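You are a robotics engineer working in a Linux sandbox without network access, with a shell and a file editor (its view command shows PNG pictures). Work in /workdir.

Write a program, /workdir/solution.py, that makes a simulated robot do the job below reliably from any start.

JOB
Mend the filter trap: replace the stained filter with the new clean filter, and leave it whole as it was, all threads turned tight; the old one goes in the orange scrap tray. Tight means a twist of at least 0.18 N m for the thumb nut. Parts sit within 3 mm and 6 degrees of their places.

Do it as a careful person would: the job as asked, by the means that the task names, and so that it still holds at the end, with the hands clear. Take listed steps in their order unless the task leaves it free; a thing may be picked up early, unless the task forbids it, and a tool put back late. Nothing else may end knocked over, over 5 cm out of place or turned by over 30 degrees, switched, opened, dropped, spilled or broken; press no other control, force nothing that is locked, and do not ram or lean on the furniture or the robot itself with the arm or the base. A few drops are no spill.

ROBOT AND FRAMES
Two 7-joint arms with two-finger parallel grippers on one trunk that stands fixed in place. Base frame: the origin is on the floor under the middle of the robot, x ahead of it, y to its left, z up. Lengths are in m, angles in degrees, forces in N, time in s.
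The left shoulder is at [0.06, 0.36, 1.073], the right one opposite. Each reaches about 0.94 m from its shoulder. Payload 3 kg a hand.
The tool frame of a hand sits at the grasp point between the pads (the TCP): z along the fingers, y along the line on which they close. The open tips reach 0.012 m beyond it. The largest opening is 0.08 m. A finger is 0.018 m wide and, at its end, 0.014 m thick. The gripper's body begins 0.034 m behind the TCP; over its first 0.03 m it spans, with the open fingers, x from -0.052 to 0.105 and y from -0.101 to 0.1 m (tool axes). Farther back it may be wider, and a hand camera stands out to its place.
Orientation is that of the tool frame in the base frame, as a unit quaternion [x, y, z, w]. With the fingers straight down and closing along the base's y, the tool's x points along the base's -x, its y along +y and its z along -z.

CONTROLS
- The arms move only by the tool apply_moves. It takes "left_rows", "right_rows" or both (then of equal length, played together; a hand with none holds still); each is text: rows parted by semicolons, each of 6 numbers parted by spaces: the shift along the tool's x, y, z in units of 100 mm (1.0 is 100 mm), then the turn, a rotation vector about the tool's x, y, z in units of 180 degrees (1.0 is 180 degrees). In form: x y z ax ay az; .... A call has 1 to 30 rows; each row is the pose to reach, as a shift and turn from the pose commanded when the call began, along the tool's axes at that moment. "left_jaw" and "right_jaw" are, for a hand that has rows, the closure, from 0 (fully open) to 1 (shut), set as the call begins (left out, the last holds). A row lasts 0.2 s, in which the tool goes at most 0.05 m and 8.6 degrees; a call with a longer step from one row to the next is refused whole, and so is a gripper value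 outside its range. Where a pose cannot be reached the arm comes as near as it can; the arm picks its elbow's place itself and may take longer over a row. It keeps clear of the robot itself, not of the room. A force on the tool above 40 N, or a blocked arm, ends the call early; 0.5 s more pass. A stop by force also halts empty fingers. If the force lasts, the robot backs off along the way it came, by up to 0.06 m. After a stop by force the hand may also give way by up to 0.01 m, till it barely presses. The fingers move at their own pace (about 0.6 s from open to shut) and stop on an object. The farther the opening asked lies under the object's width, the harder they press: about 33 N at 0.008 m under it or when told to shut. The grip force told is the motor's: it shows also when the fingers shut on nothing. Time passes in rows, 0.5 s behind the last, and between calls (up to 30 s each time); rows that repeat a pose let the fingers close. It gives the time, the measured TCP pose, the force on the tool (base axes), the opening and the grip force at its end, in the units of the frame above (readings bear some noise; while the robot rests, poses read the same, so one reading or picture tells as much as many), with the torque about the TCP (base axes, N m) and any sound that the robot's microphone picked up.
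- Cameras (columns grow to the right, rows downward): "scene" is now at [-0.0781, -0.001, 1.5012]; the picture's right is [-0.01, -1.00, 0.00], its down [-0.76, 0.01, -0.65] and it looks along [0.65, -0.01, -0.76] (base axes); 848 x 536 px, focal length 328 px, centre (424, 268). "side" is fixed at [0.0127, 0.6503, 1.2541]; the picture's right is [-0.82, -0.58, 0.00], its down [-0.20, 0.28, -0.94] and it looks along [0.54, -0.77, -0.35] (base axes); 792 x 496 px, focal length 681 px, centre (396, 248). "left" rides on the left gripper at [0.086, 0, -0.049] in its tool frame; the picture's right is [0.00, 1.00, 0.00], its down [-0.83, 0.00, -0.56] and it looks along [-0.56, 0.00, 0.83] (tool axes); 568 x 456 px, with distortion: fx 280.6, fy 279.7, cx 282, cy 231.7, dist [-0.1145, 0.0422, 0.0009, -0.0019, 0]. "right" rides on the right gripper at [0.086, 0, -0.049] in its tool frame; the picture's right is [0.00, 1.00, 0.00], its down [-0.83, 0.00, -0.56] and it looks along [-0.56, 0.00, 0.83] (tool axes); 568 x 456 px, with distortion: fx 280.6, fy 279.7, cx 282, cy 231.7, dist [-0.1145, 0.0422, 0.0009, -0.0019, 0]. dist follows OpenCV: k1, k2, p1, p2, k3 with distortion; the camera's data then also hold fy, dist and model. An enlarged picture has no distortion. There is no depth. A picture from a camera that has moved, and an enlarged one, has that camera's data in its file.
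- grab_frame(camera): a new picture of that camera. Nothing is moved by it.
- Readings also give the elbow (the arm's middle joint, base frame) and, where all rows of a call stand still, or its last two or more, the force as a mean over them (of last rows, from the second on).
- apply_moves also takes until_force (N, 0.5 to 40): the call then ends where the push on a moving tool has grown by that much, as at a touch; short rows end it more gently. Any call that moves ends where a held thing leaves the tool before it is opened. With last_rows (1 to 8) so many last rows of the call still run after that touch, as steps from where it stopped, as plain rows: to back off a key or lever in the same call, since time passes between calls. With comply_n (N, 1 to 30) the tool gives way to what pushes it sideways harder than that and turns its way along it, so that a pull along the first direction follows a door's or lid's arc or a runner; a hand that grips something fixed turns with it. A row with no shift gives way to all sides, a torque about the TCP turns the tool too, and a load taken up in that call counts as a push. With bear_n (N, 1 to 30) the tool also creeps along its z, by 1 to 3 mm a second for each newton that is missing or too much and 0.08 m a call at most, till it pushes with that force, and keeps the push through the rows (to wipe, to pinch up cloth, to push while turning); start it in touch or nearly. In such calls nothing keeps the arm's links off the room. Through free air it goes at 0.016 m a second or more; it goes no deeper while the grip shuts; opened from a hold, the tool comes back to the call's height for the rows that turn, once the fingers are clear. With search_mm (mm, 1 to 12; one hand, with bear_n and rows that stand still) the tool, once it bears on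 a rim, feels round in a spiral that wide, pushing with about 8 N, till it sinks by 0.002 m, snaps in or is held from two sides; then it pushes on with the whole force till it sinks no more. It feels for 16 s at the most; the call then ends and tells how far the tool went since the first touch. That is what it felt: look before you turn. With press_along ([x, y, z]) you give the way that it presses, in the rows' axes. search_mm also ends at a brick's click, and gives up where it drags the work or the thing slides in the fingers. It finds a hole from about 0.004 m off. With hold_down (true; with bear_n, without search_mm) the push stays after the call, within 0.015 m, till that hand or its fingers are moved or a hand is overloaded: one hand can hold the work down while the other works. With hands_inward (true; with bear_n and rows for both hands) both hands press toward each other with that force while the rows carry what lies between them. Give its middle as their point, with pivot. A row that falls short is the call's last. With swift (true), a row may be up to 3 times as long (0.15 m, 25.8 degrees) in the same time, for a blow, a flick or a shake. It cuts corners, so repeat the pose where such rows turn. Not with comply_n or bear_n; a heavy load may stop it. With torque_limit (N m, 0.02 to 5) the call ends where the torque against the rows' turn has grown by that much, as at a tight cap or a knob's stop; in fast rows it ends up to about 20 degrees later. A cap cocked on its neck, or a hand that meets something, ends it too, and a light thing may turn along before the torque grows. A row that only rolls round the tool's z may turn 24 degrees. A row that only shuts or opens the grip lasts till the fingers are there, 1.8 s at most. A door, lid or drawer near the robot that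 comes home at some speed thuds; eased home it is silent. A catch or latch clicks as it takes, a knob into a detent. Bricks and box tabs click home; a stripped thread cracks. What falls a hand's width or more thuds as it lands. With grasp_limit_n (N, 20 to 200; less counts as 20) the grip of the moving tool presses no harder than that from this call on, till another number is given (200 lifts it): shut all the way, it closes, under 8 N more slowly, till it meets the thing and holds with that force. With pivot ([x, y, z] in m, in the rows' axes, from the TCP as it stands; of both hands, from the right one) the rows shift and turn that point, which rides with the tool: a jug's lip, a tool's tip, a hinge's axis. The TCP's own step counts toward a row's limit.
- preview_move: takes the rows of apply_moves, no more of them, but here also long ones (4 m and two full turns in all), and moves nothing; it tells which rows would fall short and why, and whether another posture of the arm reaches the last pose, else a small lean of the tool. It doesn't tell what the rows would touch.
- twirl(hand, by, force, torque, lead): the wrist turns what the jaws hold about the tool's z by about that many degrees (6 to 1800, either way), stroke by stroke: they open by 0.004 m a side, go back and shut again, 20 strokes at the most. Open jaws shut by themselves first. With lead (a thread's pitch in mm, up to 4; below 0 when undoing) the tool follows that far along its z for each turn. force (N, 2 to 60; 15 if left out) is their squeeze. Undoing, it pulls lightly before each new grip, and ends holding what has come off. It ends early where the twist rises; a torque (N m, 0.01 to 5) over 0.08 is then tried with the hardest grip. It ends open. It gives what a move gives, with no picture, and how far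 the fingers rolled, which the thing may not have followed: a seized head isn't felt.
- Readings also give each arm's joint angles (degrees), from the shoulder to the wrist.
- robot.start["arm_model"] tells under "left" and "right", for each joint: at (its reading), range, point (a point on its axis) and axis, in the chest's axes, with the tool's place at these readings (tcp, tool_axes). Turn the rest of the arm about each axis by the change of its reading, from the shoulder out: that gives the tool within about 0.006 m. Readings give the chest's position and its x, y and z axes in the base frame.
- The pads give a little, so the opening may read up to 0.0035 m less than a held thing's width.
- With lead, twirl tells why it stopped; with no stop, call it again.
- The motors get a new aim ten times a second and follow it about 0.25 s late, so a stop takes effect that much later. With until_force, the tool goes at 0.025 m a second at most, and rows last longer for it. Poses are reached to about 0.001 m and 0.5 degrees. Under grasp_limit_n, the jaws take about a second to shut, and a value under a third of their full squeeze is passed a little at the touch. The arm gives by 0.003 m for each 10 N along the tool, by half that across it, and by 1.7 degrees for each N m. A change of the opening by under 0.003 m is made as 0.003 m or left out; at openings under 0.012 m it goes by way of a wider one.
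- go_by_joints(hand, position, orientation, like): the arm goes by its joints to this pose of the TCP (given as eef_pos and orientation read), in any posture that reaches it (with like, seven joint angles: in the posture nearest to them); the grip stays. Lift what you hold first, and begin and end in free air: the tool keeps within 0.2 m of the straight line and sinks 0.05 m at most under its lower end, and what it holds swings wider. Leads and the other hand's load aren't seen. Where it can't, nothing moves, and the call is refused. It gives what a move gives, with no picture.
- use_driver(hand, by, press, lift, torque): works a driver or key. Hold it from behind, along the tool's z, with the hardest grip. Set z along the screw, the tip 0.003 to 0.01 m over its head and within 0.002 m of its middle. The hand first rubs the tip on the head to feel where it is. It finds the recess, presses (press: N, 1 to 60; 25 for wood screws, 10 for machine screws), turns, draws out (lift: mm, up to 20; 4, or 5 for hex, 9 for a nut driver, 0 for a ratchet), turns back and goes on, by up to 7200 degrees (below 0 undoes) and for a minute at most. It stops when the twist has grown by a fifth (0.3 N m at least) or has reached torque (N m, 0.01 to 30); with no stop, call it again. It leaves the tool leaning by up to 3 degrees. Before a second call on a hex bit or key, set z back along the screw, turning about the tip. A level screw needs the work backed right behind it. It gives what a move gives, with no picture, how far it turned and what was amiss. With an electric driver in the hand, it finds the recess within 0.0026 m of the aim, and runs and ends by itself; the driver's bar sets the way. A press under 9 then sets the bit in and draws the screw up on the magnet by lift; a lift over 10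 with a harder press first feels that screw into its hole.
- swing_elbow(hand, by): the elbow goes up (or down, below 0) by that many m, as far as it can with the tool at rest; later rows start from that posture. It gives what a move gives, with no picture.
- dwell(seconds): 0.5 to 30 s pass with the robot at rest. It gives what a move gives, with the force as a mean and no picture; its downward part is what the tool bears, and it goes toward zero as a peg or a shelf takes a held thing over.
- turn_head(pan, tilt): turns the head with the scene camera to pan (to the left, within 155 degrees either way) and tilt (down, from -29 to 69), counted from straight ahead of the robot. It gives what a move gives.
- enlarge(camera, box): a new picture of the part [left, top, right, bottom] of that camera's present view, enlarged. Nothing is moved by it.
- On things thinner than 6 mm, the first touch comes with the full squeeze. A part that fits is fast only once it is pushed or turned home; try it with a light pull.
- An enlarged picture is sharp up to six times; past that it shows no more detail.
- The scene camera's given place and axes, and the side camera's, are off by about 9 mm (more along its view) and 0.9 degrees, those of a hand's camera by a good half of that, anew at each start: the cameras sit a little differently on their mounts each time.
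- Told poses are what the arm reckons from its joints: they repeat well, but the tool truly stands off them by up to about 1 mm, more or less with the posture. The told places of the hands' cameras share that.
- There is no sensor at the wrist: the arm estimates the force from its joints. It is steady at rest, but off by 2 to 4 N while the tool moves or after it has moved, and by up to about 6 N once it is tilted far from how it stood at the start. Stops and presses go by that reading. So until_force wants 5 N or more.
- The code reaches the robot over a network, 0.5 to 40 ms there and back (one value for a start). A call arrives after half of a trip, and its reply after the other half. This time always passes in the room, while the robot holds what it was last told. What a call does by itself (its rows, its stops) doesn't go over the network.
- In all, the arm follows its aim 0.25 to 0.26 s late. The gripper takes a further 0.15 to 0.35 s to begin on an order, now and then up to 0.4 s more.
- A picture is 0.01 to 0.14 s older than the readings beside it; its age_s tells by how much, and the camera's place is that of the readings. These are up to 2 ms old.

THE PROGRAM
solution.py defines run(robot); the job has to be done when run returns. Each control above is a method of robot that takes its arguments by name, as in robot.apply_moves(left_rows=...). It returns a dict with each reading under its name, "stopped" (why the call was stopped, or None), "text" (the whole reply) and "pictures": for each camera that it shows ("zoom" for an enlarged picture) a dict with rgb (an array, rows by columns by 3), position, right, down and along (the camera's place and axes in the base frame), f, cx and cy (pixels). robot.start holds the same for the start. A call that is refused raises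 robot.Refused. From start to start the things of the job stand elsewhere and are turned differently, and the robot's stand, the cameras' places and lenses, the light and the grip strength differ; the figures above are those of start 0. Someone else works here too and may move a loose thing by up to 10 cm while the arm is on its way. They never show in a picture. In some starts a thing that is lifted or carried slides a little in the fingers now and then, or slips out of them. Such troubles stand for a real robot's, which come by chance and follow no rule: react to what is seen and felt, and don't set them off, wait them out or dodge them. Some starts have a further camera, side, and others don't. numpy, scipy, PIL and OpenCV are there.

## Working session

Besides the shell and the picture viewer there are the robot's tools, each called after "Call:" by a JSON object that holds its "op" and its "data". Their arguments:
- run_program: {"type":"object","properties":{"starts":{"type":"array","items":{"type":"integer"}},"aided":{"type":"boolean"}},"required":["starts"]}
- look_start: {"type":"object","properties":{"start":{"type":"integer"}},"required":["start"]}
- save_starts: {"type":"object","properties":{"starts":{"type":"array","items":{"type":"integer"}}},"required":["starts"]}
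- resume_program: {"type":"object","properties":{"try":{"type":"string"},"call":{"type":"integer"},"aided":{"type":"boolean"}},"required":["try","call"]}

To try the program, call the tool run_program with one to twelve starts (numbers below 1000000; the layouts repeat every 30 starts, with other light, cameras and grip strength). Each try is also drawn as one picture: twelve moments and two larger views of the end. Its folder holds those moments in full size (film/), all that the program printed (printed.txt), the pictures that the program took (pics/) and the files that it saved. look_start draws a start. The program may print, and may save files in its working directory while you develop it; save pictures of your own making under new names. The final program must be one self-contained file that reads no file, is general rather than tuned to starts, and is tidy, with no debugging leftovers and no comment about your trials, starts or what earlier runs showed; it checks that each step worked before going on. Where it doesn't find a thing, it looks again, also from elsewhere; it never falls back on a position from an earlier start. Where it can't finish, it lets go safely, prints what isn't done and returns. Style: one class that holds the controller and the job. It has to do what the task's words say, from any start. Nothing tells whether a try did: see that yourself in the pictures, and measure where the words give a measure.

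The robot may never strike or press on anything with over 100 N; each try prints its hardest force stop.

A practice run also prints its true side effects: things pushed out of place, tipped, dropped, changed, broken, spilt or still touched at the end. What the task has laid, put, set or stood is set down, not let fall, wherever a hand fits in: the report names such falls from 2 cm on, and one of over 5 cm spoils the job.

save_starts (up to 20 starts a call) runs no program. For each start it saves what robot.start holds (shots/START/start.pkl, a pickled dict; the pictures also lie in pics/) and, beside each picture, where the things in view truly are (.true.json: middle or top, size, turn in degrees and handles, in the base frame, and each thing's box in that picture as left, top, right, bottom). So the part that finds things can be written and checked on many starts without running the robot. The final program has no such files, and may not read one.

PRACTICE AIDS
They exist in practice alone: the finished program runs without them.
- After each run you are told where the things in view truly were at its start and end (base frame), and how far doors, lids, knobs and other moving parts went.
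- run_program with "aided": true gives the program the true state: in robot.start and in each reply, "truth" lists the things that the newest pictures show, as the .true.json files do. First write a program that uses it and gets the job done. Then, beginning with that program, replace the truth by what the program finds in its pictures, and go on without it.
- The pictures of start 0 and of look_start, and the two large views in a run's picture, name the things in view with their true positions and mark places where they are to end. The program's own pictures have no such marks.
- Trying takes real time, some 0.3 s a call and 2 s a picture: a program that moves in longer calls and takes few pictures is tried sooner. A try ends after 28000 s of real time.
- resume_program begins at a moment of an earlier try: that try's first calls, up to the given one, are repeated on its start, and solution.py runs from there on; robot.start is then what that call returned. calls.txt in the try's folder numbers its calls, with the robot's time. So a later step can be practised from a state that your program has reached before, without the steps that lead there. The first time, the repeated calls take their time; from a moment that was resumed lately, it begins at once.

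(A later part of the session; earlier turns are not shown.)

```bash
                return seen is not None and seen[2, 3] < lowest + 0.002
        return False

    def twist_holds(self):
        """Try the nut with the hardest grip. Tells whether it stands the twist."""
        reply = self.call('twirl', hand=self.hand, by=180, force=30, torque=TWIST, lead=1000 * PITCH)
        self.aim[self.hand] = self.tool()
        self.open(self.gape(NUTS[0]))
        return 'torque asked for' in str(reply['stopped']) + reply['text']

    # ------------------------------------------------------------ the steps

    def on_trap(self, name):
        return apart(self.where[name], self.trap) < 0.075 and self.where[name][2, 3] > self.bench + 0.003

    def set_aside(self, name):
        if not (name in NUTS and self.on_trap(name) and self.unscrew_nut(name)):
            self.pick(name, self.where[name])
        return self.put_on_bench() is not None

    def fetch(self, name, goal):
        """Get a part into the hand that serves a goal, by way of the bench if need be."""
        for _ in range(3):
            self.pick(name, goal)
            if self.serves(goal):
                return
            self.put_on_bench(HANDS)
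        raise RuntimeError('the %s cannot be handed over' % name)

    def scrap(self, name):
        tray = self.where['tray']
        self.fetch(name, tray)
        if not (self.see_tray() and self.serves(self.where['tray']) and self.put_in_tray()):
            self.put_on_bench(HANDS)
            self.hunt('tray')
            return False
        x, y, z = carry(inv(self.where['tray']), self.where[name][:3, 3])
        return abs(x) < 0.035 and abs(y) < 0.035 and z < 0.015

    def fit(self, name):
        self.fetch(name, self.seat(name))
        if not self.put_in_trap():
            self.put_on_bench()
            return False
        return self.sits(name)

    def screw_on(self, name):
        if not (self.on_trap(name) and self.go_round_nut(name, STROKE / 2)):
            self.fetch(name, self.seat(name))
            if not self.start_nut():
                self.put_on_bench()
                return False
        return self.tighten_nut(name)

    def recover(self):
        """After a mishap: set down what is still held, and find what has fallen."""
        name = self.load
        if name and self.holds(name):
            self.put_on_bench()
            return
        if name:
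            self.where[name] = self.tool() @ self.grip
            self.load = None
        self.open(max(self.opening, 0.036))
        self.rise(self.bench + CRUISE)
        if name:
            self.call('dwell', seconds=1.5)
            self.hunt(name)

    def carry_out(self, step, name):
        """Do a step till it is seen to have worked."""
        troubled = False
        for _ in range(8):
            try:
                if troubled:
                    self.recover()
                troubled = False
                if step(name):
                    return
            except InterruptedError as trouble:
                print('Trouble: %s.' % trouble)
                troubled = True
        raise RuntimeError('it did not work after several tries')

    def withdraw(self):
        """Set down whatever is held, and take the hands clear."""
        for action in (lambda: self.load and self.holds(self.load) and self.put_on_bench(),
                       lambda: self.traps and self.open(max(self.opening, 0.036)), self.rest_both):
            try:
                action()
            except (InterruptedError, RuntimeError, self.robot.Refused) as trouble:
                print('While withdrawing: %s.' % trouble)

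    def mend(self):
        steps = [(self.set_aside, name, 'take off the ') for name in NUTS + ('lid', 'collar')]
        steps += [(self.scrap, 'stained filter', 'scrap the ')]
        steps += [(self.fit, name, 'put in the ') for name in ('clean filter', 'collar', 'lid')]
        steps += [(self.screw_on, name, 'tighten the ') for name in NUTS]
        try:
            self.survey()
            while steps:
                self.carry_out(*steps[0][:2])
                steps.pop(0)
            print('The trap is mended.')
        except (InterruptedError, RuntimeError, self.robot.Refused) as reason:
            print('Stopped: %s.' % reason)
            print('Not done: %s.' % '; '.join(words + name for _, name, words in steps))
        self.withdraw()


def run(robot):
    TrapMender(robot).mend()
E
cat > p4_debug.py <<'E'


# ================================================================ development only
import os, pickle, time, traceback, sys
np.set_printoptions(precision=1, suppress=True, linewidth=200)
TRUE = {'first nut': 'thumb nut', 'second nut': 'thumb nut', 'lid': 'trap lid', 'collar': 'red collar',
        'clean filter': 'clean filter', 'stained filter': 'stained filter', 'tray': 'scrap tray'}
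_LOG = []
def log(*a):
    with open('log.txt', 'a') as f: f.write(' '.join(str(x) for x in a) + '\n')
_search = search
_state = dict(n=0, fits=[], view=None, me=None)
def search(view, model, *a, **k):
    f = _search(view, model, *a, **k); _state['fits'].append((view, model, f)); return f
def _flush():
    v = _state['view']
    if v is None: return
    im = np.clip(v['rgb'], 0, 255).astype(np.uint8)[..., ::-1].copy()
    fits = sorted([x for x in _state['fits'] if x[0] is v], key=lambda x: -x[2]['score'])[:3]
    for _, m, f in fits:
        w = outline(v, m, f['pose'])[1]
        for u in w: im[int(round(u[1])), int(round(u[0]))] = (0, 255, 0) if f['score'] > FOUND else (0, 0, 255)
        if len(w): cv2.putText(im, '%.2f' % f['score'], tuple(int(x) for x in np.clip(w.min(0), 30, 500)), 0, .5, (0, 255, 255), 1)
    cv2.putText(im, _state['tag'], (5, im.shape[0] - 6), 0, .5, (0, 255, 255), 1)
    os.makedirs('dbg', exist_ok=True)
    cv2.imwrite('dbg%03d.jpg' % _state['n'], im, [1, 88])
    _state['fits'] = []; _state['view'] = None
class Debug(TrapMender):
    truth = None; ncall = 0
    def call(self, control, **k):
        o = super().call(control, **k); self.ncall += 1
        if o.get('truth'): self.truth = o['truth']
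        if control in ('apply_moves', 'twirl', 'dwell'):
            h = self.hand
            opts = {a: (round(b, 2) if isinstance(b, float) else b) for a, b in k.items() if 'rows' not in a}
            n = k.get(h + '_rows', '').count(';') + 1
            extra = [l for l in o['text'].split('\n') if not l.startswith(('left', 'right', 'chest', 'head', 't:', 'truth'))]
            log('   #%d t%.1f' % (self.ncall, o['t']), sys._getframe(2).f_code.co_name, h[0], n, opts, np.array(o[h + '_eef_pos']) * 1000, 'yaw%.0f' % self.yaw(self.tool()), 'F', o[h + '_ft_force'], 'Tz', o[h + '_wrist_torque'][2], 'op', o[h + '_opening'], o[h + '_finger_force'], (o['stopped'] or '')[:150], str(extra)[:400] if extra and not o['stopped'] or control == 'twirl' or 'search_mm' in k else '')
        if control == 'enlarge': self.pic = o['pictures']['zoom']
        return o
    def look(self, *a, **k):
        _flush()
        v = super().look(*a, **k); _state['n'] += 1; _state['view'] = v
        _state['tag'] = '%d %s %s' % (_state['n'], sys._getframe(1).f_code.co_name, self.load or '')
        ok, jpg = cv2.imencode('.png', self.pic['rgb'])
        if os.environ.get('KEEP', '1') == '1':
            pickle.dump(dict(png=jpg, pic={k: x for k, x in self.pic.items() if k != 'rgb'}, pose=v['pose'], fingers=v['fingers'] and (self.tool(), self.opening), truth=self.truth, tag=_state['tag'], grip=self.grip, where=dict(self.where), trap=self.traps.get(self.hand)), open('view%03d.pkl' % _state['n'], 'wb'))
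        log('  look', _state['tag'])
        return v
    def err(self, name, pose):
        if pose is None: return None
        c = carry(pose, [0, 0, SHAPES[name]['height'] / 2]); s = 'at %s slant %.1f yaw %.1f' % (c * 1000, slant(pose), heading(pose))
        sc = max([f['score'] for _, _, f in _state['fits']], default=0)
        T = [t for t in self.truth or [] if t['name'] == TRUE[name] and 'centre' in t]
        if T:
            t = min(T, key=lambda t: norm(c - t['centre'])); s += ' ERR %s tilt %s yaw %s' % ((c - t['centre']) * 1000, t['tilt'], t['yaw'])
        return s + ' score %.2f' % sc
    def inspect(self, name, *a, **k):
        p = super().inspect(name, *a, **k); log('  INSPECT', name, self.err(name, p), '' if p is not None else [round(f['score'], 2) for _, _, f in _state['fits']]); return p
    def scan(self, view, name, *a, **k):
        p = super().scan(view, name, *a, **k); log('  SCAN', name, self.err(name, p)); return p
    def check_grip(self, *a, **k):
        r = super().check_grip(*a, **k); g = self.grip @ shift(z=SHAPES[self.load]['grip'])
        log('  GRIP', self.load, g[:3, 3] * 1000, 'axis', np.degrees(g[:2, 2]), self.err(self.load, self.tool() @ self.grip)); return r
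    def measure_trap(self, *a):
        super().measure_trap(*a); log('TRAP', self.hand, self.trap[:3, 3] * 1000, 'yaw %.2f slant %.2f' % (heading(self.trap), slant(self.trap)), 'fix', unscrew(self.correction[self.hand]) * 1000)
    def carry_out(self, step, name):
        log('STEP', step.__name__, name, 'call', self.ncall, 't', self.reading['t']); 
        pickle.dump({k: v for k, v in self.__dict__.items() if k not in ('robot', 'reading', 'pic', 'truth')}, open('state%04d.pkl' % self.ncall, 'wb'))
        super().carry_out(step, name)
    def recover(self):
        log('RECOVER', self.load, 'call', self.ncall); super().recover()
    def hunt(self, name):
        log('HUNT', name); super().hunt(name)
def run(robot):
    t0 = time.time(); me = Debug(robot)
    try: me.mend()
    except Exception: traceback.print_exc(file=sys.stdout)
    _flush()
    print('sim %.0f s, real %.0f s, calls %d' % (me.reading['t'], time.time() - t0, me.ncall))
E
cat > ../build.sh <<'E'
#!/bin/bash
cd /workdir; cat src/p1_geom.py src/p2_vis.py src/p3_job.py > solution.py
[ "$1" = final ] || cat src/p4_debug.py >> solution.py
[ -n "$2" ] && cat $2 >> solution.py
python -c "import solution" && wc -l solution.py
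E
chmod +x ../build.sh; ../build.sh; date
```

```text
1350 solution.py
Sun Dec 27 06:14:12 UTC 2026
```

Call:
{"op": "run_program", "data": {"starts": [0,13], "aided": true}}

```text
start 0: the program ran to its end; ended at 715 s after 403 calls; force stops 0; side effects: none; picture: runs/013_start0/film.png
truly, at the start (base frame, m): clean filter middle [0.47, 0.057, 0.769], turned -167.0 degrees; red collar middle [0.57, 0.05, 0.803], turned -90.0 degrees; trap lid middle [0.57, 0.05, 0.825], turned -90.0 degrees; thumb nut middle [0.57, 0.1, 0.826], turned -90.0 degrees; thumb nut middle [0.57, 0.0, 0.826], turned -90.0 degrees; orange scrap tray top [0.488, -0.13, 0.764], turned 81.0 degrees; bench scale tare button middle [0.674, 0.265, 0.779], slid to -0.0 (shut 0.0, open 0.002); bench scale middle [0.76, 0.32, 0.769], turned -90.0 degrees; scrap tray middle [0.488, -0.13, 0.774], turned 81.0 degrees; cleaning spray trigger middle [0.99, -0.179, 0.94], turned to -0.0 degrees (shut 0.0, open 20.0); batch card middle [0.71, 0.12, 0.761], turned -86.0 degrees; sponge middle [0.83, -0.14, 0.776]; vaporiser core middle [0.708, 0.513, 0.772], turned -86.0 degrees
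truly, at the end (base frame, m): clean filter middle [0.571, 0.05, 0.799], turned 174.0 degrees; red collar middle [0.571, 0.05, 0.803], turned -114.0 degrees; trap lid middle [0.571, 0.05, 0.825], turned -90.0 degrees; thumb nut middle [0.57, 0.1, 0.826], turned 94.0 degrees; thumb nut middle [0.57, 0.0, 0.826], turned 140.0 degrees; stained filter middle [0.487, -0.129, 0.773], turned -90.0 degrees; orange scrap tray top [0.488, -0.13, 0.764], turned 81.0 degrees
truly, parts that move: bench scale tare button slides from 0 (shut) to 2 (open) mm: -0 at the start, -0 to -0 on the way, -0 at the end; cleaning spray trigger turns from 0 (shut) to 20 (open) degrees: -0 at the start, -0 to -0 on the way, -0 at the end
The trap is mended.
sim 716 s, real 793 s, calls 403

start 13: the program ran to its end; ended at 756 s after 432 calls; force stops 0; side effects: none; picture: runs/013_start13/film.png
truly, at the start (base frame, m): clean filter middle [0.685, -0.112, 0.769], turned 104.0 degrees; red collar middle [0.77, 0.0, 0.803], turned -90.0 degrees; trap lid middle [0.77, 0.0, 0.825], turned -90.0 degrees; thumb nut middle [0.77, 0.05, 0.826], turned -90.0 degrees; thumb nut middle [0.77, -0.05, 0.826], turned -90.0 degrees; orange scrap tray top [0.845, -0.112, 0.767], turned -95.0 degrees; scrap tray middle [0.846, -0.112, 0.777], turned -95.0 degrees; bench scale tare button middle [0.874, 0.215, 0.779], slid to -0.0 (shut 0.0, open 0.002)
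truly, at the end (base frame, m): clean filter middle [0.77, -0.001, 0.799], turned -176.0 degrees; red collar middle [0.77, -0.001, 0.803], turned -90.0 degrees; trap lid middle [0.77, -0.001, 0.825], turned 90.0 degrees; thumb nut middle [0.77, 0.05, 0.826], turned 145.0 degrees; thumb nut middle [0.77, -0.05, 0.826], turned -141.0 degrees; stained filter middle [0.838, -0.11, 0.777], turned 31.0 degrees; orange scrap tray top [0.845, -0.112, 0.767], turned -95.0 degrees
truly, parts that move: bench scale tare button slides from 0 (shut) to 2 (open) mm: -0 at the start, -0 to -0 on the way, -0 at the end; cleaning spray trigger turns from 0 (shut) to 20 (open) degrees: -0 at the start, -0 to -0 on the way, -0 at the end
The trap is mended.
sim 756 s, real 817 s, calls 432
```

```bash
cd /workdir; wc -l src/p*.py; du -sh runs/013_start0; df -h . | tail -1; grep -E "^(STEP|TRAP|RECOVER|HUNT)|INSPECT|GRIP|SCAN" runs/013_start0/log.txt | cut -c1-200; awk '/STEP screw_on first/,/STEP screw_on second/' runs/013_start0/log.txt | grep '#' | tail -n +11 | cut -c1-330
```

```text
  185 src/p1_geom.py
  296 src/p2_vis.py
  789 src/p3_job.py
   80 src/p4_debug.py
 1350 total
65M	runs/013_start0
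/dev/vda        252G  2.2G   80G   3% /
TRAP right [569.9  50.1 762.3] yaw 90.13 slant 0.11 fix [ 5.1  2.6  5.5  0.1 -1.7  4. ]
TRAP left [569.3  50.3 759.6] yaw 89.96 slant 0.09 fix [-4.2 -0.1  4.8 -2.9  0.1  7.8]
STEP set_aside first nut call 39 t 52.2
  INSPECT first nut at [568.5   0.4 825.5] slant 0.7 yaw 90.3 ERR [-1.5  0.4 -0.5] tilt 0 yaw -90.0 score 1.00 
  GRIP first nut [-0.6  0.9  1.1] axis [ 0.7 -0.2] at [568.7   1.8 861.1] slant 0.9 yaw 54.4 ERR [ 0.7  1.8 -0.9] tilt 0 yaw 167.0 score 0.85
  GRIP first nut [0.6 0.3 1. ] axis [ 0.5 -0.2] at [438.8 150.4 815.2] slant 0.3 yaw -30.0 ERR [ 0.8 -0.6 -0.8] tilt 1 yaw 83.0 score 0.89
  INSPECT first nut at [438.7 150.6 767.4] slant 0.4 yaw -37.1 ERR [-0.3  0.6 -0.6] tilt 0 yaw 83.0 score 0.89 
STEP set_aside second nut call 98 t 161.2
  INSPECT second nut at [569.  100.3 825.5] slant 0.7 yaw 90.0 ERR [-1.   0.3 -0.5] tilt 0 yaw -90.0 score 0.98 
  GRIP second nut [-1.4  0.9  1.5] axis [0.9 0.1] at [568.8 101.7 861.2] slant 0.8 yaw 63.1 ERR [-0.2  1.7 -0.8] tilt 1 yaw 176.0 score 0.86
  GRIP second nut [-0.1  0.8  1.2] axis [0.7 0.3] at [458.8 -20.4 815.1] slant 0.1 yaw -0.0 ERR [ 0.8  0.6 -0.9] tilt 1 yaw 113.0 score 0.86
  INSPECT second nut at [458.6 -19.8 767.3] slant 0.4 yaw 23.0 ERR [-0.4  0.2 -0.7] tilt 0 yaw 113.0 score 0.92 
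STEP set_aside lid call 157 t 266.8
  INSPECT lid at [569.6  50.2 824.3] slant 0.4 yaw 89.9 ERR [-0.4  0.2 -0.7] tilt 0 yaw -90.0 score 0.87 
  GRIP lid [ 0.5  0.5 -0.2] axis [-0.2 -0.3] at [569.   50.7 849.4] slant 0.2 yaw 89.9 ERR [-1.   0.7 -0.6] tilt 0 yaw -90.0 score 0.94
  GRIP lid [ 0.4  0.6 -0.1] axis [ 0.  -0.3] at [440.2 269.7 821.3] slant 0.5 yaw 90.0 ERR [-0.8  0.7 -0.7] tilt 1 yaw -90.0 score 0.97
  INSPECT lid at [440.  269.7 774.4] slant 0.5 yaw 90.1 ERR [-0.   0.7 -0.6] tilt 0 yaw -90.0 score 0.95 
STEP set_aside collar call 176 t 293.4
  INSPECT collar at [569.4  49.9 802.1] slant 0.3 yaw 90.7 ERR [-0.6 -0.1 -0.9] tilt 0 yaw -90.0 score 0.70 
  GRIP collar [ 0.3  0.3 -1.1] axis [-0.6 -0.2] at [569.2  49.8 828.2] slant 0.4 yaw 90.6 ERR [-0.8 -0.2  0.2] tilt 0 yaw -90.0 score 0.76
  GRIP collar [ 0.1  0.5 -1.1] axis [-0.4  0. ] at [500.4 380.4 813.6] slant 0.1 yaw 120.0 ERR [-0.6  0.4 -0.4] tilt 0 yaw -61.0 score 0.75
  INSPECT collar at [500.5 380.3 766.2] slant 0.1 yaw 119.1 ERR [-0.5  0.3 -0.8] tilt 0 yaw -61.0 score 0.73 
STEP scrap stained filter call 196 t 324.1
  INSPECT stained filter at [569.7  50.1 798.2] slant 0.1 yaw 90.0 ERR [-0.3  0.1 -0.8] tilt 0 yaw -90.0 score 0.76 
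  GRIP stained filter [-1.5  0.6  0. ] axis [-0.1 -0.2] at [570.8  49.7 823.3] slant 0.1 yaw 90.0 ERR [ 0.8 -0.3 -1.7] tilt 0 yaw -90.0 score 0.80
  SCAN tray at [ 487.5 -129.1  772.7] slant 0.6 yaw 80.6 ERR [-0.5  0.9 -1.3] tilt 0 yaw 81.0 score 0.93
  GRIP stained filter [-1.1  0.3 -0.2] axis [-0.1 -0.3] at [ 487.1 -129.1  819.6] slant 0.1 yaw 89.7 ERR [ 0.1 -0.1 -1.4] tilt 0 yaw -90.0 score 0.81
  INSPECT stained filter at [ 487.6 -129.5  770.9] slant 0.8 yaw 90.1 ERR [ 0.6 -0.5 -2.1] tilt 0 yaw -90.0 score 0.89 
STEP fit clean filter call 217 t 352.9
  INSPECT clean filter at [470.1  57.6 768.2] slant 0.3 yaw -0.0 ERR [ 0.1  0.6 -0.8] tilt 0 yaw -167.0 score 0.82 
  GRIP clean filter [-1.5  0.2  0.6] axis [ 0.5 -0.3] at [471.3  57.5 792.7] slant 0.6 yaw -0.1 ERR [ 1.3 -0.5 -1.3] tilt 0 yaw -167.0 score 0.60
  GRIP clean filter [-1.2  0.2  0.6] axis [0.2 0.2] at [568.8  50.5 821.8] slant 0.8 yaw -19.8 ERR [ 0.8 -0.5 -1.2] tilt 1 yaw 173.0 score 0.78
  INSPECT clean filter at [569.5  50.5 797.6] slant 0.5 yaw -19.8 ERR [-0.5  0.5 -1.4] tilt 0 yaw 173.0 score 0.70 
STEP fit collar call 235 t 376.5
  INSPECT collar None [0.0]
HUNT collar
  SCAN collar at [545.3 464.  765.9] slant 0.4 yaw 0.5 ERR [ 0.3  1.  -1.1] tilt 0 yaw -64.0 score 0.76
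  INSPECT collar at [545.2 463.9 766.2] slant 0.2 yaw 1.0 ERR [ 0.2  0.9 -0.8] tilt 0 yaw -64.0 score 0.75 
  GRIP collar [-0.3  0.7  0. ] axis [0.5 0.2] at [545.7 464.5 791.1] slant 0.6 yaw 1.0 ERR [ 0.7  0.5 -0.9] tilt 0 yaw -64.0 score 0.73
  GRIP collar [ 0.6  0.  -0.5] axis [-0.3  0.1] at [569.2  50.3 832. ] slant 1.0 yaw -49.9 ERR [-0.8  0.3  0. ] tilt 1 yaw -114.0 score 0.75
  INSPECT collar at [570.7  50.3 802.2] slant 0.2 yaw -50.7 ERR [-0.3  0.3 -0.8] tilt 0 yaw -114.0 score 0.67 
STEP fit lid call 259 t 409.2
  INSPECT lid at [439.9 269.9 774.4] slant 0.5 yaw 90.1 ERR [-0.1  0.9 -0.6] tilt 0 yaw -90.0 score 0.95 
  GRIP lid [ 0.9  0.5 -0. ] axis [ 0.1 -0.4] at [439.4 270.8 799.3] slant 0.2 yaw 90.0 ERR [-0.6  0.8 -0.7] tilt 0 yaw -90.0 score 0.95
  GRIP lid [ 0.9  0.4 -0.2] axis [ 0.  -0.3] at [569.9  50.8 857.2] slant 0.2 yaw 90.0 ERR [-1.1 -0.2  0.2] tilt 0 yaw -90.0 score 0.96
  INSPECT lid at [570.2  50.6 824.3] slant 0.4 yaw 89.9 ERR [-0.8  0.6 -0.7] tilt 0 yaw -90.0 score 0.88 
STEP screw_on first nut call 278 t 434.2
  INSPECT first nut at [438.8 150.5 767. ] slant 0.5 yaw -37.1 ERR [-0.2  0.5 -1. ] tilt 0 yaw 83.0 score 0.93 
  GRIP first nut [-1.6  0.4  0.1] axis [ 0.7 -0.2] at [440.  150.1 791.8] slant 0.6 yaw -37.1 ERR [ 1.   0.1 -1.2] tilt 0 yaw 83.0 score 0.93
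  GRIP first nut [-2.4  1.   0.3] axis [ 0.8 -0.1] at [569.2   1.4 849.6] slant 0.2 yaw 48.2 ERR [ 0.2  1.4 -1.4] tilt 1 yaw 168.0 score 0.88
  INSPECT first nut at [568.8  -0.1 825.4] slant 0.8 yaw 109.9 ERR [-1.2 -0.1 -0.6] tilt 0 yaw 140.0 score 0.97 
STEP screw_on second nut call 338 t 565.4
  INSPECT second nut at [458.3 -19.5 767.6] slant 0.5 yaw 53.2 ERR [-0.7  0.5 -0.4] tilt 0 yaw 113.0 score 0.91 
  GRIP second nut [-1.2  0.8  0.2] axis [0.6 0.2] at [459.1 -18.6 792.2] slant 0.5 yaw 53.2 ERR [ 0.1  1.4 -0.8] tilt 0 yaw 113.0 score 0.88
  GRIP second nut [-1.5  0.9  0.1] axis [0.6 0.2] at [569.7 100.8 849.8] slant 0.1 yaw 85.8 ERR [-0.3  1.8 -0.2] tilt 1 yaw 145.0 score 0.85
  INSPECT second nut at [568.7 100.5 825.5] slant 0.8 yaw 123.4 ERR [-1.3  0.5 -0.5] tilt 0 yaw 94.0 score 0.98 
   #292 t455.2 feel l 4 {'until_force': 6} [568.7  -1.9 838.5] yaw55 F [1.7, 1.2, 1.4] Tz -0.01 op 0.0236 33.2 stopped in row 4 (left hand): the force on the tool changed by as much as was asked; the commanded pose now lies on the row's line, as far along as th 
   #293 t456.3 feel l 2 {'until_force': 6} [568.7  -1.9 838.5] yaw55 F [1.0, 1.1, 2.1] Tz -0.02 op 0.0236 32.9 stopped in row 2 (left hand): the force on the tool changed by as much as was asked; the commanded pose now lies on the row's line, as far along as th 
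   #294 t462.8 start_nut l 30 {} [571.7  -0.5 838. ] yaw-185 F [1.7, -2.6, 2.0] Tz -0.23 op 0.0236 32.8  
   #295 t463.7 comes_up l 2 {} [571.7  -0.5 838. ] yaw-185 F [5.5, -6.6, -8.0] Tz -0.21 op 0.0236 32.8  
   #296 t464.5 comes_up l 1 {} [571.7  -0.5 838. ] yaw-185 F [4.0, -5.3, -0.7] Tz -0.21 op 0.0236 33.1  
   #297 t466.8 open l 1 {'left_jaw': 0.54} [571.6  -0.5 838. ] yaw-185 F [0.5, 0.9, 0.6] Tz -0.21 op 0.0366 0.0  
   #298 t469.7 roll l 11 {} [572.2   0.5 837.2] yaw55 F [-1.0, -0.8, 1.6] Tz -0.23 op 0.0366 0.0  
   #299 t470.6 move l 2 {} [569.    0.2 837.3] yaw55 F [1.0, -1.0, 0.7] Tz -0.22 op 0.0366 0.1  
   #300 t471.7 shut l 1 {'grasp_limit_n': 200, 'left_jaw': 1.0} [570.1  -0.3 837.4] yaw55 F [3.2, -1.6, 0.9] Tz -0.17 op 0.0251 32.9  
   #301 t474.7 roll l 12 {'torque_limit': 0.28} [569.8  -0.2 837.1] yaw-215 F [1.9, -2.0, 0.3] Tz -0.18 op 0.0251 32.8  
   #302 t475.8 open l 1 {'left_jaw': 0.54} [569.8  -0.2 837.1] yaw-215 F [0.4, 0.5, 0.3] Tz -0.15 op 0.0371 0.1  
   #303 t478.7 roll l 12 {} [570.    0.8 837.1] yaw55 F [1.7, -0.2, 1.2] Tz -0.28 op 0.0371 0.0  
   #304 t479.6 move l 2 {} [569.5   0.7 836.7] yaw55 F [1.4, -0.5, 0.6] Tz -0.38 op 0.0371 0.1  
   #305 t480.8 shut l 1 {'grasp_limit_n': 200, 'left_jaw': 1.0} [570.1   0.  836.7] yaw55 F [2.6, -2.0, 0.3] Tz -0.34 op 0.025 33.3  
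   #306 t485.3 roll l 12 {'torque_limit': 0.28} [569.5   0.  836.2] yaw-215 F [0.4, -0.5, 1.8] Tz -0.28 op 0.025 33.4  
   #307 t486.4 open l 1 {'left_jaw': 0.54} [569.5  -0.1 836.2] yaw-215 F [0.1, -0.2, 1.7] Tz -0.32 op 0.037 0.1  
   #308 t489.4 roll l 12 {} [569.8   0.3 836.5] yaw55 F [1.0, 0.1, 1.0] Tz -0.2 op 0.037 0.1  
   #309 t490.3 move l 2 {} [569.6   0.2 836.4] yaw55 F [0.5, 1.2, 1.6] Tz -0.21 op 0.037 0.1  
   #310 t491.4 shut l 1 {'grasp_limit_n': 200, 'left_jaw': 1.0} [569.9  -0.1 836.6] yaw55 F [1.6, 0.0, 1.8] Tz -0.27 op 0.025 32.6  
   #311 t495.2 roll l 12 {'torque_limit': 0.28} [569.6  -0.2 835.7] yaw-215 F [1.3, -2.5, 1.4] Tz -0.42 op 0.0247 33.5  
   #312 t496.1 open l 1 {'left_jaw': 0.54} [569.6  -0.2 835.7] yaw-215 F [-0.2, -0.1, 1.4] Tz -0.41 op 0.0367 0.1  
   #313 t499.2 roll l 12 {} [569.8  -0.1 835.5] yaw55 F [0.9, 0.4, 0.3] Tz -0.27 op 0.0367 0.1  
   #314 t500.2 move l 2 {} [569.9  -0.1 835.7] yaw55 F [0.9, 0.5, 0.3] Tz -0.25 op 0.0367 0.1  
   #315 t501.1 shut l 1 {'grasp_limit_n': 200, 'left_jaw': 1.0} [570.1  -0.2 835.7] yaw55 F [1.5, 0.3, 0.2] Tz -0.29 op 0.0247 32.9  
   #316 t504.3 roll l 12 {'torque_limit': 0.28} [570.3  -0.5 835.3] yaw-173 F [0.8, 0.6, 2.1] Tz -0.43 op 0.0236 32.6 stopped in row 12 (left hand): the torque grew by the amount asked; the commanded pose is now the measured one 
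   #317 t505.2 open l 1 {'left_jaw': 0.54} [570.3  -0.5 835.3] yaw-173 F [0.3, -1.1, 2.0] Tz -0.4 op 0.0366 0.0  
   #318 t521.1 tighten_nut l 1 {'hand': 'left', 'by': 180, 'force': 30, 'torque': 0.28, 'lead': 1.0} [569.3   0.3 834.5] yaw-233 F [-0.1, 0.0, 1.6] Tz -0.2 op 0.0371 0.1  ['fingers rolled: 180.0', 'strokes: 2']
   #319 t521.9 open l 1 {'left_jaw': 0.54} [569.3   0.3 834.5] yaw-233 F [0.0, 0.0, 1.6] Tz -0.21 op 0.0371 0.0  
   #320 t525.1 roll l 13 {} [569.4   0.2 834.5] yaw55 F [-0.6, 0.6, 2.0] Tz -0.12 op 0.0371 0.0  
   #321 t526.1 move l 2 {} [569.5   0.3 834.6] yaw55 F [-0.6, 0.7, 2.0] Tz -0.1 op 0.0371 0.1  
   #322 t527.2 shut l 1 {'grasp_limit_n': 200, 'left_jaw': 1.0} [570.2   0.3 834.7] yaw55 F [2.3, 0.9, 0.6] Tz -0.15 op 0.0236 32.9  
   #323 t530.1 roll l 12 {'torque_limit': 0.28} [569.2   0.2 834.1] yaw-216 F [-2.1, 0.3, 1.3] Tz -0.23 op 0.0236 32.8  
   #324 t531.1 open l 1 {'left_jaw': 0.54} [569.2   0.1 834.1] yaw-215 F [0.7, -0.3, 0.6] Tz -0.21 op 0.0366 0.0  
   #325 t534.1 roll l 12 {} [569.9   0.1 834.7] yaw55 F [-0.1, -0.2, 1.1] Tz -0.31 op 0.0366 0.1  
   #326 t535.1 move l 2 {} [570.    0.4 834.7] yaw55 F [0.1, -0.5, 0.9] Tz -0.29 op 0.0366 0.1  
   #327 t536.2 shut l 1 {'grasp_limit_n': 200, 'left_jaw': 1.0} [570.2   0.2 833.7] yaw55 F [-0.8, -1.2, 1.7] Tz -0.27 op 0.0236 32.9  
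   #328 t540.7 roll l 12 {'torque_limit': 0.28} [569.2   0.2 833.1] yaw-215 F [0.7, -1.2, 1.0] Tz -0.13 op 0.0236 32.7  
   #329 t541.9 open l 1 {'left_jaw': 0.54} [569.2   0.1 833.1] yaw-215 F [1.7, -0.6, 1.1] Tz -0.11 op 0.0366 0.1  
   #330 t544.8 roll l 12 {} [569.9   0.5 833.4] yaw55 F [-0.3, 0.1, 2.0] Tz -0.26 op 0.0366 0.0  
   #331 t545.7 move l 2 {} [569.5   0.2 833.4] yaw55 F [0.1, 1.0, 1.7] Tz -0.21 op 0.0366 0.1  
   #332 t546.9 shut l 1 {'grasp_limit_n': 200, 'left_jaw': 1.0} [570.   -0.1 833.2] yaw55 F [1.7, -0.7, 1.2] Tz -0.25 op 0.0236 33.0  
   #333 t549.9 roll l 12 {'torque_limit': 0.28} [569.5  -0.6 832.8] yaw-149 F [2.3, -0.5, 2.2] Tz -0.31 op 0.0236 32.6 stopped in row 10 (left hand): the torque grew by the amount asked; the commanded pose is now the measured one 
   #334 t551.0 open l 1 {'left_jaw': 0.54} [569.2  -0.6 832.8] yaw-149 F [0.3, 0.7, 2.1] Tz -0.24 op 0.0366 0.1  
   #335 t563.1 tighten_nut l 1 {'hand': 'left', 'by': 180, 'force': 30, 'torque': 0.28, 'lead': 1.0} [569.1  -0.7 832.7] yaw-153 F [1.5, 0.6, 1.4] Tz -0.14 op 0.0376 0.1 the twist at the wrist rose to the torque asked for ['fingers rolled: 2.0', 'strokes: 2', 'stopped: the twist at the wrist rose to the torque asked for']
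   #336 t563.9 open l 1 {'left_jaw': 0.54} [569.1  -0.7 832.8] yaw-153 F [1.5, 0.6, 1.4] Tz -0.13 op 0.0376 0.0  
   #337 t565.4 move l 5 {} [569.3  -0.3 882.5] yaw-153 F [1.0, -0.4, 0.4] Tz -0.31 op 0.0376 0.0  
```

View /workdir/runs/013_start13/film.png

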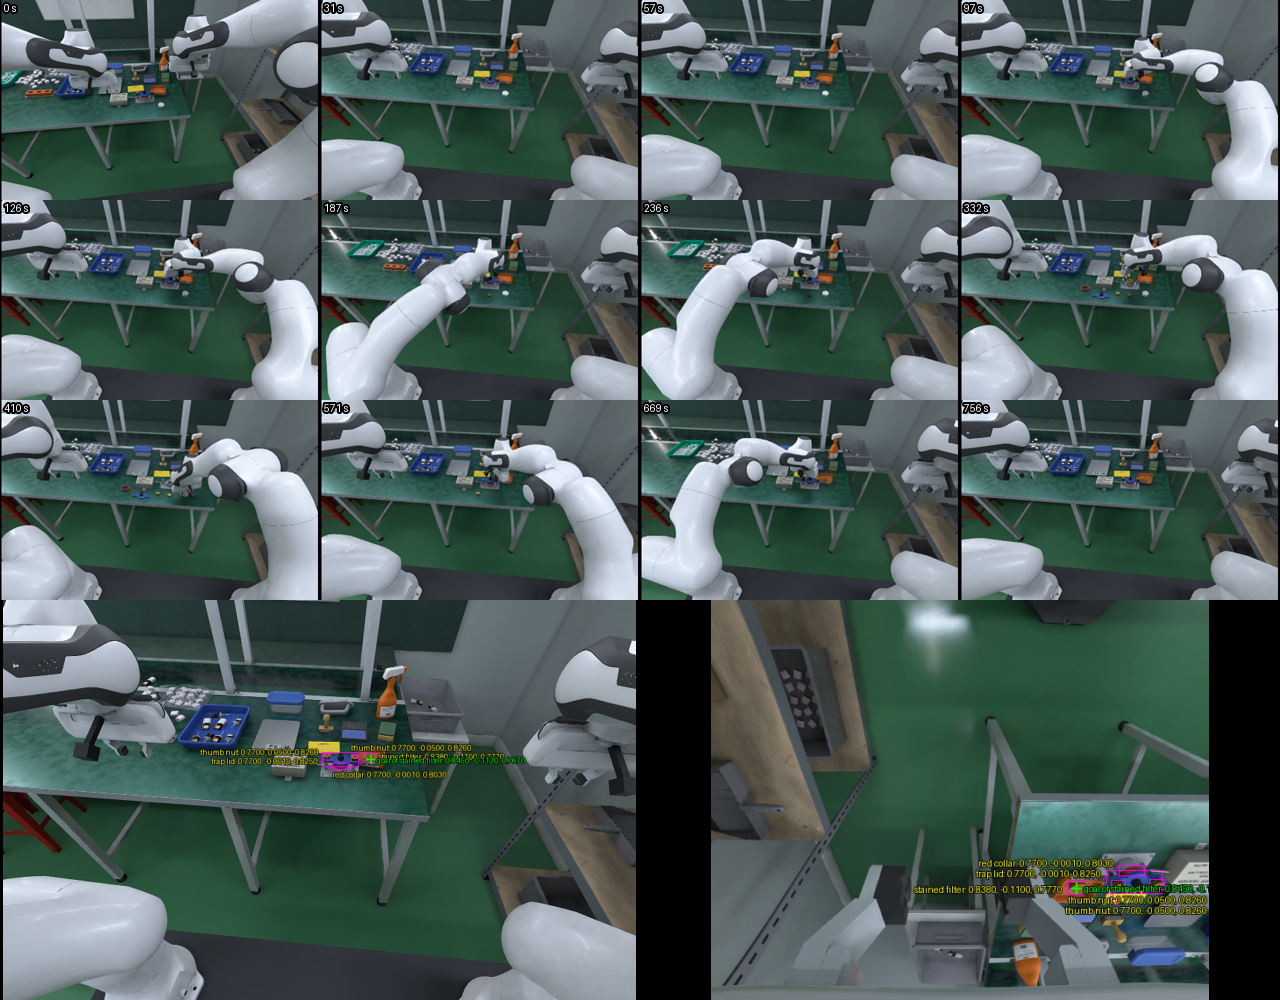

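```bash
cd /workdir; grep -v NEWKEYS runs/008_start0/printed.txt | tail -n +41 | sed -E 's/pos.*F /F /; s/q \[.*//' | paste - - | cut -c1-200; for r in 009 010 011; do echo == $r; sed -n '/^def run/,$p' runs/${r}_start0/solution.py | head -40; done; grep -h -E "tighten_nut|torque grew" runs/013_start*/log.txt | cut -c1-260
```

```text
roll 10 0 None F [0.2, 1.0, 1.4] T [0.15, -0.19, -0.18] open 0.0253 32.8 	        NUT [0.57, 0.1, 0.826] -123.0 0
roll 10 0 None F [0.3, 1.5, 0.8] T [0.09, -0.21, -0.17] open 0.0253 33.6 	        NUT [0.57, 0.1, 0.826] -133.0 0
roll 10 0 None F [-0.5, 0.2, 1.7] T [0.05, -0.06, -0.14] open 0.0253 32.7 	        NUT [0.57, 0.1, 0.826] -143.0 0
roll 10 0 None F [-0.1, -0.2, 2.1] T [0.06, -0.15, -0.12] open 0.0253 33.3 	        NUT [0.57, 0.1, 0.826] -153.0 0
roll 10 0 None F [0.8, 0.2, 1.0] T [0.19, -0.11, -0.17] open 0.0253 33.1 	        NUT [0.57, 0.1, 0.826] -163.0 0
roll 10 0 None F [0.9, -1.5, 1.9] T [0.34, -0.27, -0.1] open 0.0253 32.9 	        NUT [0.57, 0.1, 0.826] -173.0 0
roll 10 0 None F [1.5, 3.4, 0.4] T [0.11, -0.08, 0.0] open 0.0253 33.2 	        NUT [0.57, 0.1, 0.826] -178.0 0
roll 10 0 None F [3.5, 0.5, 1.0] T [0.06, 0.0, -0.09] open 0.0248 32.6 	        NUT [0.57, 0.1, 0.826] -178.0 0
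roll 10 0 None F [3.0, 1.9, 1.5] T [0.24, 0.1, -0.37] open 0.0238 33.3 	        NUT [0.57, 0.1, 0.826] -178.0 0
roll 10 0 None F [4.5, 1.1, 0.5] T [0.13, 0.02, 0.02] open 0.0236 32.7 	        NUT [0.57, 0.1, 0.826] 174.0 0
roll 10 0 None F [3.4, -0.9, -0.5] T [0.12, -0.32, 0.27] open 0.0238 33.8 	        NUT [0.57, 0.1, 0.826] 165.0 0
roll 10 0 None F [2.2, -0.2, 3.0] T [0.25, 0.28, 0.15] open 0.025 32.6 	        NUT [0.57, 0.1, 0.826] 165.0 0
roll 10 0 None F [3.3, -1.9, -0.2] T [0.13, 0.1, -0.16] open 0.0253 33.0 	        NUT [0.57, 0.1, 0.826] 165.0 0
roll 10 0 None F [2.3, -1.0, 1.4] T [-0.14, -0.16, -0.2] open 0.025 33.0 	        NUT [0.57, 0.1, 0.826] 165.0 0
roll 10 0 None F [0.5, 0.6, 1.2] T [-0.1, -0.03, -0.54] open 0.0238 33.0 	        NUT [0.57, 0.1, 0.826] 165.0 0
roll 10 0 None F [-2.0, 0.9, 1.4] T [0.14, -0.01, 0.13] open 0.0242 33.1 	        NUT [0.57, 0.1, 0.826] 164.0 0
roll 10 0 None F [-0.6, 1.0, 3.1] T [0.02, -0.03, -0.14] open 0.0252 32.6 	        NUT [0.57, 0.1, 0.826] 164.0 0
jaw left 0.55 F [0.1, -0.2, 1.2] T [0.2, 0.0, -0.13] open 0.0362 0.2 stop None t 348.3	snap n4 (496, 792, 3) dt 0.7
      T clean filter [0.571, 0.05, 0.799] -167.0 0 [0.79, 0.808]	      T red collar [0.57, 0.05, 0.803] -90.0 0 [0.796, 0.81]
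      T trap lid [0.571, 0.05, 0.825] -90.0 0 [0.81, 0.84]	      T thumb nut [0.57, 0.1, 0.826] 164.0 0 [0.818, 0.834]
      T thumb nut [0.44, 0.22, 0.768] -157.0 0 [0.76, 0.776]	      T stained filter [0.488, -0.13, 0.773] -90.0 0 [0.764, 0.782]
== 009
def run(robot):
    d=Dev(robot); L='left'; D=down(0)
    n=np.array([0.57,0.10,0.8332])
    d.cmd[L]=(n,down(-100))
    def nut():
        d.call('grab_frame',camera='left')
        t=[t for t in d.thing('thumb nut') if t['centre'][0]>0.5][0]; print('        NUT',t['centre'],t['yaw'],t['tilt'])
    d.roll(L,-100,jaw=0.55)
    for tq in (None,0.18,0.25,0.35,0.5,1.0):
        k={'torque':tq} if tq else {}
        o=d.twirl(L,by=360,lead=1,force=30,**k); nut()
        d.move(L,n,down(0))
    d.zoom('side','n4',n,40); d.show()
    d.jaw(L,1)
    for i in range(12):
        d.roll(L,-3,tail=1); nut()
== 010
def run(robot):
    d=Dev(robot); L='left'; D=down(0)
    c=np.array([0.57,0.05,0.833])
    d.cmd[L]=(np.round(d.pose(L)[0],3),down(-90))
    def trial(name,xy,z,R,up,offs):
        for o in offs:
            Ro=Rot.from_euler('z',o[2] if len(o)>2 else 0,degrees=True)*R
            p=np.array([xy[0]+o[0]/1000,xy[1]+o[1]/1000,z])
            d.move(L,p+[0,0,up],Ro,hold=1)
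            r=d.move(L,p-[0,0,0.003],Ro,step=0.003,until_force=8)
            print('RES',name,o,(np.array(r['left_eef_pos'])-[xy[0],xy[1],z])*1000,r['left_ft_force'])
            r=d.move(L,p+[0,0,up],Ro,step=0.01)
            print('RES    back',(np.array(r['left_eef_pos'])-p-[0,0,up])*1000,r['left_ft_force'],r['left_opening'])
    def get(xy,z,jaw,R,f=20):
        d.move(L,[xy[0],xy[1],0.88],R,jaw=jaw)
        d.move(L,[xy[0],xy[1],z],R,step=0.02,hold=1)
        d.jaw(L,1,grasp_limit_n=f)
        d.move(L,[xy[0],xy[1],0.88],R)
        d.move(L,[0.57,0.05,0.88],R)
    def rel(j):
        p=d.cmd[L][0]; d.jaw(L,j); d.move(L,[p[0],p[1],0.88])
    def down_(xy,z,R,up):
        d.move(L,[xy[0],xy[1],z+up],R,hold=1); d.move(L,[xy[0],xy[1],z-0.003],R,step=0.003,until_force=8)
    R=down(-90)
    get((0.47,0.057),0.780,0.2,R)
    trial('filter',c,0.810,R,0.01,[(1,0),(0,2),(-2.5,0),(0,-3.5)])
    down_(c,0.810,R,0.01); rel(0.3)
    get((0.622,-0.1),0.774,0,R)
    trial('collar',c,0.810,R,0.016,[(1,0),(0,2),(-2.5,0),(0,-3.5)])
    down_(c,0.810,R,0.016); rel(0.1)
    get((0.44,0.35),0.783,0.4,D,200)
    trial('lid',c,0.833,D,0.02,[(0,0),(0.8,0),(0,-0.8),(-1.3,0),(0,1.3),(2,0),(0,0,1),(0,0,-2)])
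    down_(c,0.833,D,0.02); rel(0.5)
    get((0.44,0.15),0.775,0.4,D,200)
    trial('nut',c+[0,0.05,0],0.839,D,0.008,[(3,0),(0,2),(-1.5,0),(0,-1),(0.5,0),(0,0)])
    d.zoom('side','n1',c,40); d.show()
== 011
def run(robot):
    d=Dev(robot); L='left'; D=down(0)
    c=np.array([0.57,0.05,0.833])
    d.cmd[L]=(np.array([0.57,0.05,0.873]),down(0))
    def trial(name,xy,z,R,up,offs):
        for o in offs:
            Ro=Rot.from_euler('z',o[2] if len(o)>2 else 0,degrees=True)*R
            p=np.array([xy[0]+o[0]/1000,xy[1]+o[1]/1000,z])
            d.move(L,p+[0,0,up],Ro,hold=1)
            r=d.move(L,p-[0,0,0.003],Ro,step=0.003,until_force=8)
            print('RES',name,o,(np.array(r['left_eef_pos'])-[xy[0],xy[1],z])*1000,r['left_ft_force'])
            if name=='nut': d.zoom('side','t%s_%s'%o,[xy[0],xy[1],z],30); print('RES   ',[t['centre'] for t in d.thing('thumb nut')])
            r=d.move(L,p+[0,0,up],Ro,step=0.01)
            print('RES    back',(np.array(r['left_eef_pos'])-p-[0,0,up])*1000,r['left_ft_force'],r['left_opening'])
    def get(xy,z,jaw,R,f=20):
        d.move(L,[xy[0],xy[1],0.88],R,jaw=jaw)
        d.move(L,[xy[0],xy[1],z],R,step=0.02,hold=1)
        d.jaw(L,1,grasp_limit_n=f)
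        d.move(L,[xy[0],xy[1],0.88],R)
        d.move(L,[0.57,0.05,0.88],R)
    def rel(j):
        p=d.cmd[L][0]; d.jaw(L,j); d.move(L,[p[0],p[1],0.88])
    def down_(xy,z,R,up):
        d.move(L,[xy[0],xy[1],z+up],R,hold=1); d.move(L,[xy[0],xy[1],z-0.003],R,step=0.003,until_force=8)
    R=down(-90)
    get((0.47,0.057),0.780,0.2,R)
    trial('filter',c,0.810,R,0.01,[(1,0),(0,2),(-2.5,0),(0,-3.5)])
    down_(c,0.810,R,0.01); rel(0.3)
    get((0.622,-0.1),0.774,0,R)
    trial('collar',c,0.810,R,0.016,[(1,0),(0,2),(-2.5,0),(0,-3.5)])
    down_(c,0.810,R,0.016); rel(0.1)
    get((0.44,0.35),0.783,0.4,D,200)
    trial('lid',c,0.833,D,0.02,[(0,0),(0.8,0),(0,-0.8),(-1.3,0),(0,1.3),(2,0),(0,0,1),(0,0,-2)])
    down_(c,0.833,D,0.02); rel(0.5)
    get((0.44,0.15),0.775,0.4,D,200)
    trial('nut',c+[0,0.05,0],0.839,D,0.008,[(4,0),(0,-3),(-3,0),(0,2),(2,0),(-1.5,0),(0,-1),(0,0)])
    d.zoom('side','n1',c,40); d.show()
   #316 t504.3 roll l 12 {'torque_limit': 0.28} [570.3  -0.5 835.3] yaw-173 F [0.8, 0.6, 2.1] Tz -0.43 op 0.0236 32.6 stopped in row 12 (left hand): the torque grew by the amount asked; the commanded pose is now the measured one 
   #318 t521.1 tighten_nut l 1 {'hand': 'left', 'by': 180, 'force': 30, 'torque': 0.28, 'lead': 1.0} [569.3   0.3 834.5] yaw-233 F [-0.1, 0.0, 1.6] Tz -0.2 op 0.0371 0.1  ['fingers rolled: 180.0', 'strokes: 2']
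   #333 t549.9 roll l 12 {'torque_limit': 0.28} [569.5  -0.6 832.8] yaw-149 F [2.3, -0.5, 2.2] Tz -0.31 op 0.0236 32.6 stopped in row 10 (left hand): the torque grew by the amount asked; the commanded pose is now the measured one 
   #335 t563.1 tighten_nut l 1 {'hand': 'left', 'by': 180, 'force': 30, 'torque': 0.28, 'lead': 1.0} [569.1  -0.7 832.7] yaw-153 F [1.5, 0.6, 1.4] Tz -0.14 op 0.0376 0.1 the twist at the wrist rose to the torque asked for ['fingers rolled: 2.0', 'strokes: 2', 
   #376 t637.1 roll l 12 {'torque_limit': 0.28} [569.8  99.6 835.7] yaw-160 F [0.8, -1.2, 1.2] Tz -0.21 op 0.0236 33.1 stopped in row 11 (left hand): the torque grew by the amount asked; the commanded pose is now the measured one 
   #378 t655.6 tighten_nut l 1 {'hand': 'left', 'by': 180, 'force': 30, 'torque': 0.28, 'lead': 1.0} [570.1  99.7 835.1] yaw-160 F [0.1, -0.3, 1.3] Tz -0.16 op 0.0376 0.1  ['fingers rolled: 180.0', 'strokes: 3']
   #388 t673.9 roll l 12 {'torque_limit': 0.28} [570.8  99.6 834.5] yaw1 F [1.2, -1.5, 1.9] Tz -0.4 op 0.0238 33.2 stopped in row 4 (left hand): the torque grew by the amount asked; the commanded pose is now the measured one 
   #390 t683.3 tighten_nut l 1 {'hand': 'left', 'by': 180, 'force': 30, 'torque': 0.28, 'lead': 1.0} [569.   99.9 834. ] yaw-180 F [1.3, -1.4, 2.2] Tz -0.37 op 0.0377 0.0  ['fingers rolled: 180.0', 'strokes: 2']
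   #395 t692.0 roll l 12 {'torque_limit': 0.28} [568.9 100.  833.7] yaw-198 F [1.4, 0.3, 3.0] Tz -0.23 op 0.0238 32.6 stopped in row 12 (left hand): the torque grew by the amount asked; the commanded pose is now the measured one 
   #397 t704.9 tighten_nut l 1 {'hand': 'left', 'by': 180, 'force': 30, 'torque': 0.28, 'lead': 1.0} [569.  100.  833.8] yaw-199 F [1.7, 0.2, 1.0] Tz -0.35 op 0.0377 0.1 the twist at the wrist rose to the torque asked for ['fingers rolled: 1.0', 'strokes: 2', 
   #337 t561.2 roll r 12 {'torque_limit': 0.28} [769.9 -50.6 836. ] yaw118 F [-0.5, 0.8, -0.7] Tz 0.0 op 0.0238 43.1 stopped in row 5 (right hand): the torque grew by the amount asked; the commanded pose is now the measured one 
   #339 t570.9 tighten_nut r 1 {'hand': 'right', 'by': 180, 'force': 30, 'torque': 0.28, 'lead': 1.0} [770.  -50.8 835.5] yaw-61 F [0.0, 1.5, -0.9] Tz 0.01 op 0.0378 0.0  ['fingers rolled: 180.0', 'strokes: 2']
   #359 t606.0 roll r 12 {'torque_limit': 0.28} [770.  -50.5 833.5] yaw152 F [-0.5, 1.4, -1.1] Tz -0.07 op 0.0238 42.9 stopped in row 4 (right hand): the torque grew by the amount asked; the commanded pose is now the measured one 
   #361 t619.0 tighten_nut r 1 {'hand': 'right', 'by': 180, 'force': 30, 'torque': 0.28, 'lead': 1.0} [770.6 -50.7 833.7] yaw151 F [-0.1, 1.9, -0.1] Tz -0.01 op 0.0378 0.2 the twist at the wrist rose to the torque asked for ['fingers rolled: 1.0', 'strokes: 2'
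   #424 t734.9 roll l 12 {'torque_limit': 0.28} [770.2  50.1 831.6] yaw-11 F [-1.3, 0.3, 0.0] Tz -0.12 op 0.0238 43.0 stopped in row 5 (left hand): the torque grew by the amount asked; the commanded pose is now the measured one 
   #426 t748.0 tighten_nut l 1 {'hand': 'left', 'by': 180, 'force': 30, 'torque': 0.28, 'lead': 1.0} [770.3  50.1 831.6] yaw-13 F [1.9, 0.5, 1.1] Tz 0.04 op 0.0378 0.1 the twist at the wrist rose to the torque asked for ['fingers rolled: 1.0', 'strokes: 2', 's
```

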